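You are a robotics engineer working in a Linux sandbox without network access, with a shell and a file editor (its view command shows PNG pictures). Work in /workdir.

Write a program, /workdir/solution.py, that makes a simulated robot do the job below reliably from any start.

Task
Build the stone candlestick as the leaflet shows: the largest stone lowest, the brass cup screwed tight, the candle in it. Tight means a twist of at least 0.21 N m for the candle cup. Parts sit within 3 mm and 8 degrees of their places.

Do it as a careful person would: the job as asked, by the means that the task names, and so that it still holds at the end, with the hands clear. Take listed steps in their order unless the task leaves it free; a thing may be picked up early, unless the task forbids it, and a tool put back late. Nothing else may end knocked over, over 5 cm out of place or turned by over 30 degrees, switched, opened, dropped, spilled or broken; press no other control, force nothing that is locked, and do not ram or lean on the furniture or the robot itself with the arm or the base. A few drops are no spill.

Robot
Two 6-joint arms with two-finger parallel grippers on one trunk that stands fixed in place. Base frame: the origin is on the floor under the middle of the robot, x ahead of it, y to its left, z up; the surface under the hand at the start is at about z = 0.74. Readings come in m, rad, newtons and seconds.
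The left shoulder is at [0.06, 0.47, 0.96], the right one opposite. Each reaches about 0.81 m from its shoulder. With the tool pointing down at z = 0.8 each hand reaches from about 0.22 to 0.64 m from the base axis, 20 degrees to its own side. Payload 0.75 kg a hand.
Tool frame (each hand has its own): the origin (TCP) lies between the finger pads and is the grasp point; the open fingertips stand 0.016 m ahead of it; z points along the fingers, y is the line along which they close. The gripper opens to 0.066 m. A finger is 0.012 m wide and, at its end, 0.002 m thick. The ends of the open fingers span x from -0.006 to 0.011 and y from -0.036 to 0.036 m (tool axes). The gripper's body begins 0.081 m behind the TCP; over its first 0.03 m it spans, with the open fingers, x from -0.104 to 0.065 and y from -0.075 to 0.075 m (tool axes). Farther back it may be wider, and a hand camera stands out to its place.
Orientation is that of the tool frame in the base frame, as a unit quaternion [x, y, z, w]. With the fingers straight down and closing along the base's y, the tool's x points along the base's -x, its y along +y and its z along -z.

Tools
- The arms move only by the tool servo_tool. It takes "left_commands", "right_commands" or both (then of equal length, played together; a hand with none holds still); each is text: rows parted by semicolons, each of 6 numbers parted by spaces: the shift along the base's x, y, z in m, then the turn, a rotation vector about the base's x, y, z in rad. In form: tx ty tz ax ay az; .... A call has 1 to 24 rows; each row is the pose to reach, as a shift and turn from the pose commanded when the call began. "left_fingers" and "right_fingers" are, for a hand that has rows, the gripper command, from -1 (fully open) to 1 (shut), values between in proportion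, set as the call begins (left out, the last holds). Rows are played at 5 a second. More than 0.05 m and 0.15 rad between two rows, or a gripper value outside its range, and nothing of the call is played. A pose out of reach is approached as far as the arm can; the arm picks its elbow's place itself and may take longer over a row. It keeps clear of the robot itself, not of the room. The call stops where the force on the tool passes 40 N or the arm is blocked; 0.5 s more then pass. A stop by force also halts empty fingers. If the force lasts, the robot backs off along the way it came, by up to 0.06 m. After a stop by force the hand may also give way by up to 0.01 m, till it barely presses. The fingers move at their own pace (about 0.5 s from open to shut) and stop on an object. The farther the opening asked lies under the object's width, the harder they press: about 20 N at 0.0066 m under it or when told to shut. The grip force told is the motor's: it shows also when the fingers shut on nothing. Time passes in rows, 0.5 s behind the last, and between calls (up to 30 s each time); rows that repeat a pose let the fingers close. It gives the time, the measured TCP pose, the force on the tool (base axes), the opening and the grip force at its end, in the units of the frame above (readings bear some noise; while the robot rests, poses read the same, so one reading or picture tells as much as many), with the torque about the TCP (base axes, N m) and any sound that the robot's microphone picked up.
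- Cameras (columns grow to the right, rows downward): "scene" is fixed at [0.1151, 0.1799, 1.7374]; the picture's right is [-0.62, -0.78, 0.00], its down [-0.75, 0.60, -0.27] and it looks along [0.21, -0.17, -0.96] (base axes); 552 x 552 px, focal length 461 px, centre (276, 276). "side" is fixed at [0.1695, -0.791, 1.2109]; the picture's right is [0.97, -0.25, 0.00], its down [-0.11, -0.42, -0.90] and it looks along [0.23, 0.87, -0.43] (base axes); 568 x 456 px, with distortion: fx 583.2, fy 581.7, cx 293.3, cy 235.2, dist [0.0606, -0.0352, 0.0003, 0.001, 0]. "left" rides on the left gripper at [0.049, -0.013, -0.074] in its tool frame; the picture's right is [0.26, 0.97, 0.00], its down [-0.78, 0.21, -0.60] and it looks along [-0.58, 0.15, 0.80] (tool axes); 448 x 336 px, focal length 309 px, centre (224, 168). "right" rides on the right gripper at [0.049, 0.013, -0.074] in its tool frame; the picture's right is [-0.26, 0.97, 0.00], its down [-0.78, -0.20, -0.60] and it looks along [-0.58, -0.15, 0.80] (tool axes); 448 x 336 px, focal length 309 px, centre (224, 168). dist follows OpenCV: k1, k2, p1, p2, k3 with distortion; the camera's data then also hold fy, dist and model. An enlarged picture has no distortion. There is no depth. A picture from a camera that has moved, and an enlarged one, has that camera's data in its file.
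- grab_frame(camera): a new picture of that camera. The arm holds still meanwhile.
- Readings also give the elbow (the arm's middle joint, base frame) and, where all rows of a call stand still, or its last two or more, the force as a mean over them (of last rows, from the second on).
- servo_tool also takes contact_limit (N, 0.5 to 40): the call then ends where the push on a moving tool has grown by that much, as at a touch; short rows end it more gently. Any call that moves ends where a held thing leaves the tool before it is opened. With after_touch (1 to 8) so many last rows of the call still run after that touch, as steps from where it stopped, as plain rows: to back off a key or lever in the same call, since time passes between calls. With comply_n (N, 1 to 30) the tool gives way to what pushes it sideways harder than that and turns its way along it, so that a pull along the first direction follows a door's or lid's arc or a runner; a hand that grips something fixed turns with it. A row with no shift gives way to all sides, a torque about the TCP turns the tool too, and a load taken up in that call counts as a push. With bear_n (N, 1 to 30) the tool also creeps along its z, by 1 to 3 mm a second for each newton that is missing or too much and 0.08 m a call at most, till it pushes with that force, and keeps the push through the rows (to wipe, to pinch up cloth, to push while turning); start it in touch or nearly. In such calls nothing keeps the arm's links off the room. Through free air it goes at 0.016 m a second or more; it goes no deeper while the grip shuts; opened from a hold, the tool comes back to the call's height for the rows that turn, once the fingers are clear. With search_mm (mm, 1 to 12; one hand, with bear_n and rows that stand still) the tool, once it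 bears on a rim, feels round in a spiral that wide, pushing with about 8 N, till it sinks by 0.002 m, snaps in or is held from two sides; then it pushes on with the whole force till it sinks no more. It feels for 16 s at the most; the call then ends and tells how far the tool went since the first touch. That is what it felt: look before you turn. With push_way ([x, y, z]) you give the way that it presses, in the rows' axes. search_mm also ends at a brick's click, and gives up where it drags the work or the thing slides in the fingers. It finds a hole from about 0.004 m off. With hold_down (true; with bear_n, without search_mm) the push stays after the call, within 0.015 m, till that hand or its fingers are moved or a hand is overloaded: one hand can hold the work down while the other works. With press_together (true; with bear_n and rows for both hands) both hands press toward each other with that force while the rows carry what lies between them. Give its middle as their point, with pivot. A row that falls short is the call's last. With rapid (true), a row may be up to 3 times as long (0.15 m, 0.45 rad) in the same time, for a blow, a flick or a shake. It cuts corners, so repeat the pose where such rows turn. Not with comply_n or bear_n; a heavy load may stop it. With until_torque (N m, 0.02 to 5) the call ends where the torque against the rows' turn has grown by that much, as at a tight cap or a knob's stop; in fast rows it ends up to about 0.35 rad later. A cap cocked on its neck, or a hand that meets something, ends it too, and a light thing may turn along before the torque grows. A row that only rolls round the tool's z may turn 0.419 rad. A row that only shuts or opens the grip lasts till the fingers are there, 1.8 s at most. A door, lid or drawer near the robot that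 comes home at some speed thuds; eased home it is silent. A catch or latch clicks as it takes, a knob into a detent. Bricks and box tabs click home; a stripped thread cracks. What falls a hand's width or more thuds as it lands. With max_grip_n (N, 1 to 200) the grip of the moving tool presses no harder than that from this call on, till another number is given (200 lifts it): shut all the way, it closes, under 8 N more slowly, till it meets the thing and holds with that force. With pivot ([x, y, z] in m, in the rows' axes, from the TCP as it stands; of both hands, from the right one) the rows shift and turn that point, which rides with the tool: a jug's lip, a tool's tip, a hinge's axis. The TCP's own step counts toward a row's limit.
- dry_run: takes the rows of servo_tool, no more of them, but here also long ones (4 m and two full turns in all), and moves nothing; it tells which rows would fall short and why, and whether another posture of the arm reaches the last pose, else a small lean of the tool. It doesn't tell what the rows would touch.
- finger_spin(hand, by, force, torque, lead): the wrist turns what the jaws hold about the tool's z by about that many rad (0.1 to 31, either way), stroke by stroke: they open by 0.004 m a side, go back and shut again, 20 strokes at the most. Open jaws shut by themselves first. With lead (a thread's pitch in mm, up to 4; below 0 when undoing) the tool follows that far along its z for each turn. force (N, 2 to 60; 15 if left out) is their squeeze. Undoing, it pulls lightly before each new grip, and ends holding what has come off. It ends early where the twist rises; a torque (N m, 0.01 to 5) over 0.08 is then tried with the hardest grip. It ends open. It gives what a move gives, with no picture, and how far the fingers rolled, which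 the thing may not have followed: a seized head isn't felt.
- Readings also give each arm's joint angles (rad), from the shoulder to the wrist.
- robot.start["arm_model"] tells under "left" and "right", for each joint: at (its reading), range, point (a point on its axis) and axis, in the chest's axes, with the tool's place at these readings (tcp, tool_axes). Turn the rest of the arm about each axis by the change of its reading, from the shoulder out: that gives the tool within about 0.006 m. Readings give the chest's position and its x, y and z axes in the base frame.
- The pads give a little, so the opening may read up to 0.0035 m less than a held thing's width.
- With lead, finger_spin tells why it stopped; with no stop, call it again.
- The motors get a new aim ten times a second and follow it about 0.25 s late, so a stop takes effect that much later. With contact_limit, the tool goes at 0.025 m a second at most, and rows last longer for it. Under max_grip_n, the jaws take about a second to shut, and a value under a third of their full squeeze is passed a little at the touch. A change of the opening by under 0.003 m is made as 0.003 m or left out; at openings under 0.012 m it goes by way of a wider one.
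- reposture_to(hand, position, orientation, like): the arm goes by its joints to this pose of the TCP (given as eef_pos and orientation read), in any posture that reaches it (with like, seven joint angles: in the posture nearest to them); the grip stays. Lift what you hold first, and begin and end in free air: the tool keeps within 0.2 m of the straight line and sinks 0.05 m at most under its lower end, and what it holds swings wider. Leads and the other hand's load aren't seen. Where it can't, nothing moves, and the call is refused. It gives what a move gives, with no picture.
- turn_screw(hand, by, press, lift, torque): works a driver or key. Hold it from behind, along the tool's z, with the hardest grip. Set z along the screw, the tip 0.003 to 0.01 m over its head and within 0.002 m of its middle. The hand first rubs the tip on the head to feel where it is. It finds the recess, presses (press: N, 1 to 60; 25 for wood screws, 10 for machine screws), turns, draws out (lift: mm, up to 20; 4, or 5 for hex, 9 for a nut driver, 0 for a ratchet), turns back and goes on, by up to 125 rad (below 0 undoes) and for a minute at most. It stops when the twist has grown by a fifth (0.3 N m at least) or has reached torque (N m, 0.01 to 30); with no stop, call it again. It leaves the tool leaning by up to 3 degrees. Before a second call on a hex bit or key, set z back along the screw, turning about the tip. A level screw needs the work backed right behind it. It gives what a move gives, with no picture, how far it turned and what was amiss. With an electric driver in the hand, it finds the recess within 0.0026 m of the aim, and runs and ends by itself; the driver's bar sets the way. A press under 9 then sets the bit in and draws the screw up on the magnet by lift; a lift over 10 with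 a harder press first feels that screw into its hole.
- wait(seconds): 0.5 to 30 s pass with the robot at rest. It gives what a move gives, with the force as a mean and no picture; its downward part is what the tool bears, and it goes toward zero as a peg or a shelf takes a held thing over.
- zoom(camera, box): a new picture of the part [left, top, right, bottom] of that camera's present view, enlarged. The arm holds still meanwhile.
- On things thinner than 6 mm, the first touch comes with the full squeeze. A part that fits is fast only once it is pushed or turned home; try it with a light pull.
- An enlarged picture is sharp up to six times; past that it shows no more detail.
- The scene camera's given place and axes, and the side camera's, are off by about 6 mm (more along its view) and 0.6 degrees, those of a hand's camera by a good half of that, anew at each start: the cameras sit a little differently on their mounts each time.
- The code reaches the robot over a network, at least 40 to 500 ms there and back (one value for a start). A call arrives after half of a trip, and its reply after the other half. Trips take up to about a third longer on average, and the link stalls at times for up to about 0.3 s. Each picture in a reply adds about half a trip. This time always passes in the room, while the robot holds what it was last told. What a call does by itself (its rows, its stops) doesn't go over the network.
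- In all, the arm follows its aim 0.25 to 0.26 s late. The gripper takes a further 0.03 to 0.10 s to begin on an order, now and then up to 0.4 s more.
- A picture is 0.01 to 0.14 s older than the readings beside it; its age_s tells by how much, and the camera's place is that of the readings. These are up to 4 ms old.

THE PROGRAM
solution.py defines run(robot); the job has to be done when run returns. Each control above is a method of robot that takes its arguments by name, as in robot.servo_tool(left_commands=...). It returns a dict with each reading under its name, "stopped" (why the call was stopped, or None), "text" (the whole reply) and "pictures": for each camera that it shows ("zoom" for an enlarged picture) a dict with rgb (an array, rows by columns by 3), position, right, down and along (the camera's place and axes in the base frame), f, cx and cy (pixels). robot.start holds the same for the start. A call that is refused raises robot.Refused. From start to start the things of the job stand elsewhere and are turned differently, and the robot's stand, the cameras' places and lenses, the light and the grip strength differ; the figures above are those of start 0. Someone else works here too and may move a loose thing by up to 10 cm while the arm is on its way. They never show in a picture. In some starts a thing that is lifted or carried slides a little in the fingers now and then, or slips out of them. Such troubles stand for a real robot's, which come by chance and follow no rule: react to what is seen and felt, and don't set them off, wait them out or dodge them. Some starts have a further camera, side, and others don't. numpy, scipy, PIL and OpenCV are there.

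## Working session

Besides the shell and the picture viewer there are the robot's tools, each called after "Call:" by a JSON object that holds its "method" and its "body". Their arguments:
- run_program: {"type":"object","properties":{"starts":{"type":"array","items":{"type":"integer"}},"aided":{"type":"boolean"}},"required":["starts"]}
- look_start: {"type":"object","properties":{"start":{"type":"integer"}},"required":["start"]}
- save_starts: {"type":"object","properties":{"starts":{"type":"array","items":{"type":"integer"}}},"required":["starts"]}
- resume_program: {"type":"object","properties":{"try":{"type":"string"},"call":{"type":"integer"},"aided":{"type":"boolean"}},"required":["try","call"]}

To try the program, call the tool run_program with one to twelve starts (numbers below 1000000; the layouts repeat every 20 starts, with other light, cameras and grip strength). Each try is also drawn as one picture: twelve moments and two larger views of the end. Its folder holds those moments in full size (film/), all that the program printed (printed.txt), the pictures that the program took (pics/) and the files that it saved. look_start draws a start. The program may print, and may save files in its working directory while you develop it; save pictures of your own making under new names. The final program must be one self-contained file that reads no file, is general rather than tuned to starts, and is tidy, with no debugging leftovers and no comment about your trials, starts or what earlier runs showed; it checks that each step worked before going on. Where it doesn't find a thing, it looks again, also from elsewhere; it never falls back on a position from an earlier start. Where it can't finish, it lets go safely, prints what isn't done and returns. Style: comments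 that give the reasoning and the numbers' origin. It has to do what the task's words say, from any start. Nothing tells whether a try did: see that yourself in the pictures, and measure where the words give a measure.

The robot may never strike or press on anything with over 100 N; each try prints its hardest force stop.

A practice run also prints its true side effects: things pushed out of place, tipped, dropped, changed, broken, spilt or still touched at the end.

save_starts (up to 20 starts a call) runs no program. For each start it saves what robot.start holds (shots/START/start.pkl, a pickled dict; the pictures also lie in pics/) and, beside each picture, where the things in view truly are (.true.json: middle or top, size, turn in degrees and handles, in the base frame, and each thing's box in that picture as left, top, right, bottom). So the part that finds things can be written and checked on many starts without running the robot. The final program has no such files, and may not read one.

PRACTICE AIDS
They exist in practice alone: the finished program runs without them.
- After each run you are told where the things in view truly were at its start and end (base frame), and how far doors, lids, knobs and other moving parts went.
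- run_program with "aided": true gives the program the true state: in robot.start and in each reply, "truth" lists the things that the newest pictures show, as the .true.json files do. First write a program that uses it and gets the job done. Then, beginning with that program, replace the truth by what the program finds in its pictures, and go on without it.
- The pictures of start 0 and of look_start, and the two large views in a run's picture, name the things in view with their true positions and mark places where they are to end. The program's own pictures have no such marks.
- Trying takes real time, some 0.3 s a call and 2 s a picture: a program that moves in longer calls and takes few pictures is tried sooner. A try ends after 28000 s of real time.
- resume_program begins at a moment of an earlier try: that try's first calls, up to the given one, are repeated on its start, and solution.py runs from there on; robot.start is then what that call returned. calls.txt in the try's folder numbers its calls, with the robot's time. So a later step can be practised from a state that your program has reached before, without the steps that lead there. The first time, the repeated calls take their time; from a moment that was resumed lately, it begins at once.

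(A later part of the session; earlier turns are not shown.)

```bash
cd /workdir; wc -l src/*.py; cat src/g_job.py
```

```text
   102 src/a_geometry.py
   190 src/b_shapes.py
   291 src/c_vision.py
    27 src/c_vision2_kit.py
   142 src/d0_scene.py
   325 src/d_arm.py
    67 src/e_gauge.py
   149 src/f_hand.py
   560 src/g_job.py
  1853 total


# ------------------------------------------------------------------------------------------------- the job
WOUND = 2.4         # how far the wrist rolls either way in a stroke; its stops are at 3
THREAD = 0.00125    # the pitch of an M8 thread, for a rod of 8 mm
TWIST = 0.3         # N m; tight is 0.21, and the margin is for the friction in the wrist's reading


class Job:
    def __init__(self, robot):
        self.robot, self.scene = robot, Scene(robot)
        self.plinth, self.parts = self.scene.plinth, self.scene.parts
        self.cup, self.candle = self.parts[-2:]
        self.left, self.right = self.arms = [Arm(robot, side, self.scene) for side in ("left", "right")]
        self.left.other, self.right.other = self.right, self.left
        self.gauged = {}                # for each arm, where the plinth stood when it was gauged
        self.tight = False

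    # ---- the stack

    def seat(self, part):
        """The height of a part's foot when it is in place."""
        return TABLE + PLINTH_TOP + sum(lower.rise for lower in self.parts[:self.parts.index(part)])

    def entry(self, part):
        """The height of its foot when it first meets the rod, or the candle's when it meets the cup."""
        return self.seat(self.cup) + 2 * self.cup.half[2] if part is self.candle else TABLE + ROD_TOP

    def on_axis(self, part, foot, yaw=0.0):
        """A part's pose, upright on the rod's axis, with its foot at this height."""
        return frame([*self.plinth.pose[:2, 3], foot + part.half[2]], turn(z=yaw))

    def started(self, part):
        """Whether a part is on the rod, or the candle in the cup, though maybe not yet home."""
        return part.pose is not None and norm(part.pose[:2, 3] - self.plinth.pose[:2, 3]) < 0.005

    def seating(self, arm, part, grip):
        """The cost of putting a part on with this grip, and the best heading for it.  Where the hand has no room
        to follow it all the way, it may slide the last bit by itself; that costs the more, the longer it is."""
        tool, obstacles, gap = inverse(grip), self.scene.obstacles(part), opening(part, grip)
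        straight = arm.bearing(self.plinth.pose[:3, 3]) - heading(tool @ frame(axes=DOWN))
        offs = (WOUND,) if part is self.cup and spins_true(grip) else (0, -0.4, 0.4, -0.9, 0.9, np.pi)
        for short, extra in ((0.002, 0), (0.008, 2), (0.025, 5)):
            feet = self.entry(part) + 0.02, min(self.seat(part) + short, self.entry(part) - 0.005)
            cost, yaw = least((0.5 * abs(off) * (len(offs) > 1) + effort(
                arm, [self.on_axis(part, foot, straight + off) @ tool for foot in feet], gap, obstacles), straight + off)
                for off in offs)
            if np.isfinite(cost):
                break
        return cost + extra + 1.5 * (part is self.cup and not spins_true(grip)), yaw

    # ---- watching

    def posts(self, arm):
        """Two places from where an idle arm sees the rod, from the front and from its own side; the nearer one
        first.  At 0.38 m and more its hand stays clear of the other one's over the rod."""
        aim, obstacles, posts = self.plinth.pose[:3, 3] + UP * 0.1, self.scene.obstacles(), []
        for facing in (0.6, 1.85):
            poses = [(abs(pitch - 0.45) + 2 * abs(off) + 0.42 - distance,
                      aimed(arm, aim, distance, turn(z=-arm.outward * (facing + off)) @ turn(y=-pitch) @ DOWN))
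                     for pitch in (0.45, 0.3) for off in (0, -0.2, 0.2, -0.45, 0.45) for distance in (0.42, 0.38)]
            posts.append(least((cost + effort(arm, [pose], WIDE_OPEN, obstacles, 0.02), pose) for cost, pose in poses))
        posts = [pose for cost, pose in posts if np.isfinite(cost)]
        if not posts:
            raise Trouble(f"the {arm.side} hand has no place to watch the rod from")
        return sorted(posts, key=lambda pose: norm(pose[:3, 3] - arm.pose[:3, 3]))

    def stand_by(self, arm, busy):
        """Has an arm wait at a post, or further off if the other one has work to do near that."""
        posts = [post for post in self.posts(arm) if norm(post[:2, 3] - busy[:2]) > 0.25] if arm in self.gauged else []
        if posts:
            arm.stand(posts[0])
        else:
            arm.park()

    def watch(self, watcher):
        """A view of the whole candlestick.  The plinth in it sets the view right, and shows if it was nudged."""
        plinth, worker = self.plinth, watcher.other
        top = ROD_TOP + 0.05 + 0.08 * self.cup.built
        view = watcher.look(carry(plinth.pose, np.vstack([plinth.shape.corners, 0.05 * ring(4) + UP * top])))
        if norm(worker.pose[:2, 3] - plinth.pose[:2, 3]) < 0.1:
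            worker.hide_in(view)
        covers = [carry(worker.pose @ worker.grip if part is worker.held else part.pose, part.skin)
                  for part in self.parts if part is worker.held or self.started(part)]
        fit = Fit(plinth.shape, plinth.pose, [view.without(*covers)], [0.003] * 3 + [0.004, 0.004, 0.05], 0.006)
        trace('  watch', round(fit.match, 2), st(plinth.pose, fit.pose))  # dev
        if fit.match < 0.5:
            keep('plinth', view, fit=fit.pose)  # dev
            raise Trouble("the plinth is not where it was")
        # Up to 3 mm, what a gauged arm sees amiss may be its own error.
        slip = (fit.pose[:3, 3] - plinth.pose[:3, 3]) * [1, 1, 0]
        self.scene.move_plinth(frame(plinth.pose[:3, 3] + slip * (norm(slip) > 0.003), turn(z=heading(fit.pose))))
        view.pose = plinth.pose @ inverse(fit.pose) @ view.pose
        return view

    def close_up(self, watcher):
        """An enlarged view of the other hand's load over the rod's tip or the cup, and set right by that."""
        worker, whole = watcher.other, self.watch(watcher)
        shape, pose = Rod(max(self.plinth.shape.built, ROD_TOP - 0.04), 0.001), self.plinth.pose
        if worker.held is self.candle:
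            shape, pose = self.cup.shape, self.on_axis(self.cup, self.seat(self.cup))
        load, mouth = carry(worker.pose @ worker.grip, worker.held.skin), np.r_[pose[:2, 3], self.entry(worker.held)]
        view = watcher.look(np.vstack([load, mouth - UP * 0.03]))
        view.pose = whole.pose
        worker.hide_in(view)
        fit = Fit(shape, pose, [view.without(load)], [0.001, 0.001] + [0.0001] * 4, 0.0015)
        across = unit(np.cross(UP, mouth - view.eye))
        trace('  tip', round(fit.match, 2), mm((fit.pose - pose)[:3, 3] @ across))  # dev
        if fit.match > 0.4:
            view.pose = shifted(view.pose, across * ((pose - fit.pose)[:3, 3] @ across))
        return view

    def sight(self, arm):
        """By how much a held part's foot is not where its own hand's camera and the arm's reading have it.  The
        other hand's camera measures that from two sides, with the rod in the same pictures."""
        part, views, foot = arm.held, [], -UP * arm.held.half[2]
        for post in self.posts(arm.other):
            arm.other.stand(post)
            views.append(self.close_up(arm.other))
            keep('side', views[-1], part=part.name, fit=arm.pose @ arm.grip)  # dev
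            views[-1].pose = inverse(arm.pose) @ views[-1].pose
        in_hand(arm)
        fit = Fit(part.shape, arm.grip, views, [0.0015] * 3 + [0.008] * 3, 0.004, PLAY / 2)
        error = carry(arm.pose @ fit.pose, foot) - carry(arm.pose @ arm.grip, foot)
        trace('  sight', np.round(fit.matches, 2), 'error', mm(error), st(arm.grip, fit.pose), 'foot', mm(carry(arm.pose @ fit.pose, foot) - self.plinth.pose[:3, 3] - UP * (self.entry(part) - TABLE)), 'lean', np.degrees(lean(arm.pose @ fit.pose)).round(1))  # dev
        return error * (fit.match > 0.5)

    def on_rod(self, part, watcher):
        """Whether a part is seen on the rod's axis.  If it is as low and as level as the task wants, with a third
        of the allowance to spare, it counts as built."""
        view, best = self.watch(watcher), None
        wood, seat = wood_tone(view), self.seat(part)
        yaws = [heading(part.pose)] if self.started(part) else []
        yaws += list(np.arange(8) * np.pi / 4) if isinstance(part.shape, Stone) else [0.0]
        tilt = 0.02 if isinstance(part.shape, Stone) else 0.006
        for foot, yaw in itertools.product(np.arange(seat, self.entry(part), 0.004), yaws):
            fit = part.rate(Fit(part.shape, self.on_axis(part, foot, yaw), [view],
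                                [0.0004, 0.0004, 0.002, tilt, tilt, 0.2], 0.003, PLAY / 2), view, wood)
            if best is None or fit.match + fit.merit > best.match + best.merit:
                best = fit
            if best.merit > 0.7:
                break
        proud = best.pose[2, 3] - part.half[2] - seat
        trace('  on rod', part.name, round(best.match, 2), round(best.merit, 2), st(self.on_axis(part, seat, yaws[0]), best.pose))  # dev
        keep('placed', view, part=part.name, fit=best.pose)  # dev
        if best.match + best.merit < 0.85:
            return False
        part.pose = best.pose
        part.built = proud < 0.002 and lean(best.pose) < 0.095 and (self.tight or part is not self.cup)
        if part.built:
            self.plinth.shape.built = min(seat + 2 * part.half[2] - TABLE, ROD_TOP)
        return True

    # ---- fetching

    def best_hold(self, part, onward=True):
        """The cost, arm and grip for taking a part; with onward, one that also puts it on is much preferred."""
        obstacles, seatings, best = self.scene.obstacles(part), {}, None
        for (cost, slant, grip), arm in itertools.product(holds(part), self.arms):
            if best and cost > best[0]:
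                break
            tool, gap = part.pose @ inverse(grip), opening(part, grip)
            if arm.strain(tool) >= 1 or (part is self.cup and self.started(part) and not spins_true(grip)):
                continue
            # Beside a board's edge the fingertips may have to stay higher; 6 mm of that still leaves them a bite.
            lift = above_ground(arm, tool, gap)
            tool = shifted(tool, UP * lift)
            cost += 200 * lift + effort(arm, [shifted(tool, UP * height) for height in (0, 0.02, 0.04)], gap, obstacles)
            if np.isfinite(cost) and lift < 0.006:
                grip = inverse(tool) @ part.pose
                if onward and (arm, slant) not in seatings:
                    seatings[arm, slant] = min(self.seating(arm, part, grip)[0], 10)
                twist = abs(wrap(heading(tool @ frame(axes=DOWN)) - arm.bearing(tool[:3, 3])))
                best = least(filter(None, [best, (cost + 0.1 * twist + seatings.get((arm, slant), 0), arm, grip)]))
        return best

    def pick(self, part, onward=True):
        """Takes a part from where it lies and returns the arm that holds it."""
        hold = self.best_hold(part, onward)
        arm = hold[1] if hold else min(self.arms, key=lambda each: norm(each.chain.shoulder - part.pose[:3, 3]))
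        for _ in range(5):
            if arm not in self.gauged:
                self.gauge(arm)
            self.stand_by(arm.other, part.pose[:3, 3])
            examine(arm, part)
            hold = self.best_hold(part, onward)
            if hold is None:
                self.rake(arm, part)
            elif hold[1] is not arm:
                arm = hold[1]
            else:
                trace(' take', part.name, arm.side, 'cost', round(hold[0], 2), 'slant', np.degrees(lean(inverse(hold[2]) @ frame(axes=DOWN))).round())  # dev
                grasp(arm, part, hold[2])
                # Pegs and the candle's ring hold a part for the first 20 mm, so those go slowly and straight up.
                arm.steer(shifted(arm.pose, UP * 0.03), 0.008, stride=0.004)
                in_hand(arm)
                return arm
        raise Trouble(f"no hand can take the {part.name} where it lies")

    def rake(self, arm, part):
        """Draws a part that no hand can take 45 mm over free ground, with both fingertips behind it."""
        scene, middle, skin = self.scene, part.pose[:3, 3], carry(part.pose, part.skin)
        obstacles, gap, choices = scene.obstacles(part), 1.1 * part.half[1], []
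        taken = grown(scene.taken(part) | ~scene.ground, 0.003) & ~grown(scene.footprint(part), 0.006)
        for way, facing, pitch, behind in itertools.product(ring(16), (1, -1), (0, 0.3, 0.6, -0.3), (0.006, 0.016)):
            goal = cells_within(skin + 0.045 * way)
            if (cells_within(np.vstack([skin, skin + 0.045 * way])) & taken).any():
                continue
            axes = turn(z=np.arctan2(*facing * way[1::-1])) @ turn(y=-pitch) @ DOWN
            tips = middle + way * (((skin - middle) @ way).min() - behind - 0.005)
            path = tips + np.outer(np.linspace(0, behind + 0.047, 8), way)
            path[:, 2] = scene.floor(path).max() + 0.005
            start, end = (frame(place - axes @ Fingers.tip.mean(0), axes) for place in path[[0, -1]])
            if path[0, 2] < middle[2] + 0.004:
                # It had best end on level ground, in easy reach, and not have to climb a board's edge.
                floors = scene.floor(GRID[goal])
                cost = (effort(arm, [start, shifted(start, UP * 0.03)], gap, np.vstack([obstacles, skin]))
                        + effort(arm, [end], gap, obstacles) + 20 * behind + 300 * floors.std()
                        + 100 * max(floors.max() - skin[:, 2].min(), 0)
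                        + 10 * abs(norm(middle[:2] + 0.045 * way[:2] - arm.chain.shoulder[:2]) - 0.45))
                choices.append((cost + 0.3 * scene.random.random(), start, end, way))
        cost, start, end, way = least(choices) or [np.inf] * 4
        if not np.isfinite(cost):
            raise Trouble(f"no hand can take the {part.name} where it lies")
        trace(' rake', part.name, round(cost, 1), way)  # dev
        arm.travel(shifted(start, UP * 0.04), 0.004, gap)
        arm.land(shifted(start, UP * 0.025), PAD, 0.002, 4)
        arm.settle(start[2, 3])
        arm.steer(end, 0.006, 2, stride=0.004)
        arm.steer(shifted(arm.pose, UP * 0.04 - 0.005 * way), 0.01)
        part.pose, part.handled = shifted(part.pose, 0.045 * way), True

    def gauge(self, arm):
        self.gauged.pop(arm, None)
        arm.other.park()
        misses = gauge(arm)
        trace('gauge', arm.side, misses, np.degrees(arm.errors.values[:6]))  # dev
        self.gauged[arm] = self.plinth.pose

    def resting_place(self, arm, keep_clear):
        """A pose for the held part on free, level ground, from where it can be taken to the rod."""
        part, scene = arm.held, self.scene
        taken = scene.taken(part) | keep_clear
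        level = ~grown(scene.boards, 0.7 * part.half[0] + 0.006) | ~grown(~scene.boards, 0.7 * part.half[0] + 0.006)
< truncated lines 256-269 >
...rt(arm, [shifted(tool, UP * (lift + height)) for height in (0.001, 0.03)], gap, obstacles)
                if np.isfinite(here):
                    choices.append((cost + here + 0.2 * abs(off) + 100 * lift + (self.best_hold(part) or [20])[0],
                                    part.pose))
                    if not isinstance(part.shape, Stone):
                        break
        part.pose = None
        if not choices:
            raise Trouble(f"there is no room to put the {part.name} down")
        trace(' put down', part.name, mm(least(choices)[1][:3, 3]), 'cost', round(least(choices)[0], 1), len(choices))  # dev
        return least(choices)[1]

    def put_down(self, arm, keep_clear=False):
        part, rest, short = arm.held, self.resting_place(arm, keep_clear), 0.0
        self.stand_by(arm.other, rest[:3, 3])
        arm.travel(shifted(rest @ inverse(arm.grip), UP * 0.035), 0.008)
        try:
            in_hand(arm)
        except Trouble:
            if not arm.held:
                raise
            short = 0.008       # it is not known how far the part hangs out of the fingers
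        tool = rest @ inverse(arm.grip)
        tool = shifted(tool, UP * (above_ground(arm, tool, opening(part, arm.grip)) + short))
        arm.land(shifted(tool, UP * 0.008), PAD, 0.003, 3)
        # 1.5 mm too far: the soft joints make that a touch of 1 N.
        arm.sink(arm.pose[2, 3] - tool[2, 3] + 0.0015, 0.002)
        release(arm)
        part.pose[2, 3] = rest[2, 3]
        arm.steer(shifted(arm.pose, UP * (part.half[2] + 0.03)), 0.01)

    def fetch(self, part):
        """Gets a part into a hand in such a way that it can be put on, by way of another place if need be."""
        for _ in range(3):
            arm = self.pick(part)
            if np.isfinite(self.seating(arm, part, arm.grip)[0]):
                return arm
            self.put_down(arm)
        raise Trouble(f"no hand can bring the {part.name} to the rod")

    # ---- the plinth

    def good_spot(self):
        """Where the plinth should stand, the strip that it sweeps on its way there, and the stones in that.

        The cup is spun with the tool upright, which an arm can do to 0.56 m from its shoulder; the other parts
        go on with the hand slanted, to 0.66 m.  The cup and the other fittings lie on the right.
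        """
        plinth, scene = self.plinth, self.scene
        near, far = (norm(GRID - arm.chain.shoulder[:2]) for arm in (self.right, self.left))
        costs = (np.maximum(near - 0.535, 0) / 0.02) ** 2 + (np.maximum(far - 0.6, 0) / 0.05) ** 2
        here = plinth.pose[:2, 3]
        loose = [part for part in self.parts if not part.built and part.pose is not None]
        prints, walls = [scene.footprint(part) for part in loose], grown(scene.boards | ~scene.ground, 0.006)
        corners = carry(plinth.pose, plinth.shape.corners * 1.06)
        walls &= ~grown(cells_within(corners), 0.008)
        choices = [(costs[cell_of(here)] - 1, here, None, [])]
        for spot in GRID[::5, ::5][(costs < costs[cell_of(here)] - 1)[::5, ::5] & (costs < 6)[::5, ::5]]:
            moved = corners + np.r_[spot - here, 0]
            strip = cells_within(np.vstack([corners, moved]))
            if spot[0] > 0.33 and not (strip & walls).any():
                strip = grown(strip, 0.008) | grown(cells_within(moved), 0.025)
                blocking = [part for part, cells in zip(loose, prints) if (cells & strip).any()]
                if all(isinstance(part.shape, Stone) for part in blocking):
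                    choices.append((costs[cell_of(spot)] + 3 * norm(spot - here) + 0.7 * len(blocking),
                                    spot, strip, blocking))
        return least(choices)[1:]

    def slide(self, spot):
        """Draws the plinth along the table by its rod, held low so that it does not tip."""
        plinth, obstacles = self.plinth, self.scene.obstacles(self.plinth)
        height = max(0.065, plinth.shape.built + 0.015)

        def tools(arm, pitch):
            axes = turn(z=arm.bearing(plinth.pose[:3, 3])) @ turn(y=-pitch) @ DOWN
            first = frame(plinth.pose[:3, 3] + UP * height, axes)
            return [shifted(first, np.r_[spot - plinth.pose[:2, 3], 0] * share) for share in (0, 0.5, 1)]

        cost, arm, pitch = least((effort(arm, tools(arm, pitch), 0.03, obstacles) + abs(pitch - 0.6), arm, pitch)
                                 for arm in self.arms for pitch in (0.6, 0.7, 0.8))
        trace('slide', arm.side, round(cost, 2), pitch, mm(plinth.pose[:2, 3]), mm(spot))  # dev
        if not np.isfinite(cost):
            raise Trouble("no hand can draw the plinth nearer")
        if arm not in self.gauged:
            self.gauge(arm)
        arm.other.park()
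        start, _, end = tools(arm, pitch)
        back = -0.06 * unit(start[:3, 2] * [1, 1, 0]) + UP * 0.02
        arm.travel(shifted(start, back), gap=WIDE_OPEN)
        view = arm.look()
        fit = Fit(plinth.shape, plinth.pose, [view], plinth.doubt(0.003, 0.003), 0.005)
        trace(' rod', round(fit.match, 2), st(plinth.pose, fit.pose))  # dev
        keep('rod', view, fit=fit.pose)  # dev
        if fit.match < 0.4:
            raise Trouble("the plinth is not where it was")
        arm.steer(start, 0.002, stride=0.008)
        arm.fingers(0.0)
        trace(' gap', mm(arm.gap))  # dev
        held = 0.003 < arm.gap < 0.012
        if held:
            arm.steer(end, 0.005, 2, stride=0.005)
        arm.fingers(WIDE_OPEN)
        arm.steer(shifted(arm.pose, back), 0.008)
        self.scene.move_plinth(shifted(plinth.pose, np.r_[spot - plinth.pose[:2, 3], 0] * held))
        self.look_round()

    def prepare(self):
        """Has the plinth within reach of both arms, and both gauged on it where it now stands."""
        # With more than two stones on, the rod can only be held so high up that the plinth would tip.
        for _ in range(0 if self.parts[2].built else 8):
            spot, strip, blocking = self.good_spot()
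            if strip is not None: trace('spot', mm(spot), [part.name for part in blocking])  # dev
            if blocking:
                self.put_down(self.pick(blocking[0], onward=False), strip)
            elif strip is not None:
                self.slide(spot)
            else:
                break
        for arm in self.arms:
            if arm not in self.gauged or (norm(self.gauged[arm][:3, 3] - self.plinth.pose[:3, 3]) > 0.03
                                          and not self.parts[0].built):
                self.gauge(arm)

    def look_round(self):
        """Parks the arms and finds everything anew."""
        for arm in self.arms:
            arm.park()
        self.scene.survey(self.left.held or self.right.held)
        trace('survey', mm(self.plinth.pose[:2, 3]) if self.plinth.pose is not None else '', 'missing', [part.name for part in [self.plinth] + self.parts if part.pose is None])  # dev

    # ---- building

    def start_on(self, arm, aside):
        """One try at getting the held part onto the rod's tip, or the candle into the cup's mouth."""
        part, entry, foot = arm.held, self.entry(arm.held), -UP * arm.held.half[2]
        cost, yaw = self.seating(arm, part, arm.grip)
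        if not np.isfinite(cost):
            raise Trouble(f"the {part.name} has turned too far in the fingers")

        def tool(height):
            return self.on_axis(part, entry + height, yaw) @ inverse(arm.grip)

        def off():
            return carry(in_hand(arm), foot) + error - [*self.plinth.pose[:2, 3], entry]

        if norm(step_between(arm.pose, tool(0))[[0, 1, 5]] * [1, 1, 0.1]) > 0.02:
            arm.travel(tool(0.035), 0.008)
            in_hand(arm)
        arm.land(tool(0.016), carry(arm.grip, foot), 0.003, 2)
        error = self.sight(arm)
        # The chamfers of the rod and the hole forgive 1.3 mm; the look after landing shows if the part has slid.
        for _ in range(3):
            arm.land(shifted(tool(0.005), aside - error), carry(arm.grip, foot), 0.0006, 8)
            here = off()
            if norm((here - aside)[:2]) < 0.0009:
                break
        trace('  over', mm(here))  # dev
        # Going 7 mm too far is a push of 5 N if the hole is missed; more would wrench the part round.
        arm.sink(here[2] + 0.007, 0.001)
        here = off()
        trace('  started', mm(here), 'hand', mm(arm.pose[2, 3]))  # dev
        if here[2] < -0.002 and norm(here[:2]) < 0.003:
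            return True
        trace('  missed')  # dev
        keep('side', self.watch(arm.other), part=part.name, fit=arm.pose @ arm.grip)  # dev
        arm.steer(shifted(arm.pose, UP * 0.03), 0.008, stride=0.006)
        return False

    def lower(self, arm):
        """Leads a part down to its place, or as near as the hand has room."""
        part, obstacles = arm.held, self.scene.obstacles(arm.held)

        def way():
            depths = np.arange((arm.pose @ arm.grip)[2, 3] - part.half[2] - self.seat(part), 0, -0.002)
            return next((depth for depth in depths if arm.room(
                shifted(arm.pose, -UP * depth), opening(part, arm.grip), obstacles) > 0.001), 0.0)

        left = way()
        arm.sink(left + 0.002, 0.004)
        # If it binds on the way, the arm is left pressing.  A wiggle frees it; it is sent deeper only while that helps.
        for attempt in range(4):
            in_hand(arm)
            before, left = left, way()
            trace('  lower', mm(left), 'of', mm((arm.pose @ arm.grip)[2, 3] - part.half[2] - self.seat(part)))  # dev
            if left < 0.003 or (attempt > 1 and left > before - 0.002):
                return
            arm.wiggle(min(left, 0.008) * (attempt > 0))

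    def roll(self, arm, to, step, lead=0.0, **options):
        """Rolls the wrist to an angle, in rows of so many rad; tells whether a rising twist stopped it.  The axis
        is the commanded one, so that no other joint is asked to move."""
        way = to - arm.chain.angles(arm.reading)[5]
        calls = int(abs(way) / 3) + 1
        for _ in range(calls):
            angles = np.linspace(0, way / calls, int(abs(way / calls) / step) + 2)[1:]
            reply = arm.servo(np.outer(angles, np.kron([lead / (2 * np.pi), 1], arm.aim[:3, 2])), **options)
            trace('   roll', np.round(arm.chain.angles(arm.reading)[5], 2), 'at', mm(arm.pose[:3, 3] - self.plinth.pose[:3, 3]), 'lean', np.degrees(lean(arm.pose @ frame(axes=DOWN))).round(1), 'T', reply[arm.side + '_ft_torque'][2], 'gap', mm(arm.gap))  # dev
            if reply["stopped"]:
                return True
        return False

    def screw(self, arm):
        """Turns the cup down, stroke by stroke, until it is tight twice running."""
        checkpoint(self)  # dev
        arm.take_aim()
        stops, gap = 0, opening(self.cup, arm.grip)
        for stroke in range(10):
            if stroke:
                arm.fingers(gap)
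                self.roll(arm, -WOUND, 0.4)
                arm.fingers(0.0)
                if arm.gap < 2 * self.cup.half[0] - 0.005:
                    raise arm.lost()
            stops = stops + 1 if self.roll(arm, WOUND, 0.135, THREAD, until_torque=TWIST) else 0
            self.on_rod(self.cup, arm.other); self.cup.pose = None  # dev
            if stops == 2:
                self.tight = True
                return

    def put_on(self, part):
        """Takes a part to its place, lets go, and looks whether it is there."""
        again = self.started(part)
        if again:
            hold = self.best_hold(part)
            if hold is None:
                raise Trouble(f"no hand can take the {part.name} where it has stuck")
            _, arm, grip = hold
            arm.other.stand(self.posts(arm.other)[0])
            grasp(arm, part, grip)
        else:
            self.prepare()
            arm = self.fetch(part)
            arm.other.stand(self.posts(arm.other)[0])
            if not any(self.start_on(arm, aside) for aside in np.vstack([np.zeros((2, 3)), 0.001 * ring(4)])):
                raise Trouble(f"the {part.name} does not go on")
        try:
            if part is not self.cup:
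                self.lower(arm)
            elif again or spins_true(arm.grip):     # else it is left on the rod, to be taken again more truly
                self.screw(arm)
        finally:
            if arm.held:
                release(arm)
        clear = max(self.entry(part), self.seat(part) + 2 * part.half[2]) + 0.035
        arm.steer(shifted(arm.pose, UP * (clear - arm.pose[2, 3])), 0.01, stride=0.01)
        if not self.on_rod(part, arm.other):
            raise Trouble(f"the {part.name} is not on the rod")

    def hunt(self, part):
        """Looks for a part with the hands' cameras, over the whole table, beginning at the plinth."""
        spots = [np.array([x, y, TABLE]) for x in (0.33, 0.53) for y in (-0.42, -0.14, 0.14, 0.42)]
        for spot in sorted(spots, key=lambda each: norm(each - self.plinth.pose[:3, 3])):
            arm = self.left if spot[1] > 0 else self.right
            arm.other.park()
            for pose in viewpoints(arm, spot, 1, (0.36, 0.44), 0.5, TABLE + 0.2, lambda each: each[:2, 2]):
                arm.travel(pose, 0.02, WIDE_OPEN)
                view = arm.look()
                keep('hunt', view)  # dev
                fit = part.find(Look([view]), WORK_AREA)
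                if fit:
                    part.place(fit.pose)
                    return
        raise Trouble(f"the {part.name} is not to be found")

    def recover(self, part):
        """After a trouble: the hands free and out of the way, and everything found anew."""
        for arm in self.arms:
            if not arm.held and arm.gap < 0.015:        # they may have shut on the rod
                arm.fingers(0.03)
        self.look_round()
        for arm in self.arms:
            if arm.held:
                self.put_down(arm)
                return
        if part.handled and self.right in self.gauged:
            self.right.stand(self.posts(self.right)[0])
            self.on_rod(part, self.right)

    def build(self):
        troubled = False
        self.look_round()
        for part in self.parts:
            if part.built: continue  # dev
            trace('==', part.name)  # dev
            checkpoint(self)  # dev
            for _ in range(8):
                try:
                    if troubled:
                        self.recover(part)
                    troubled = False
                    if part.pose is None:
                        self.hunt(part)
                    if not part.built:
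                        self.put_on(part)
                except Trouble as trouble:
                    trace('TROUBLE', trouble)  # dev
                    troubled = True
                if part.built:
                    break
            else:
                raise Trouble(f"the {part.name} could not be put in its place")
        for arm in self.arms:
            arm.park()
```

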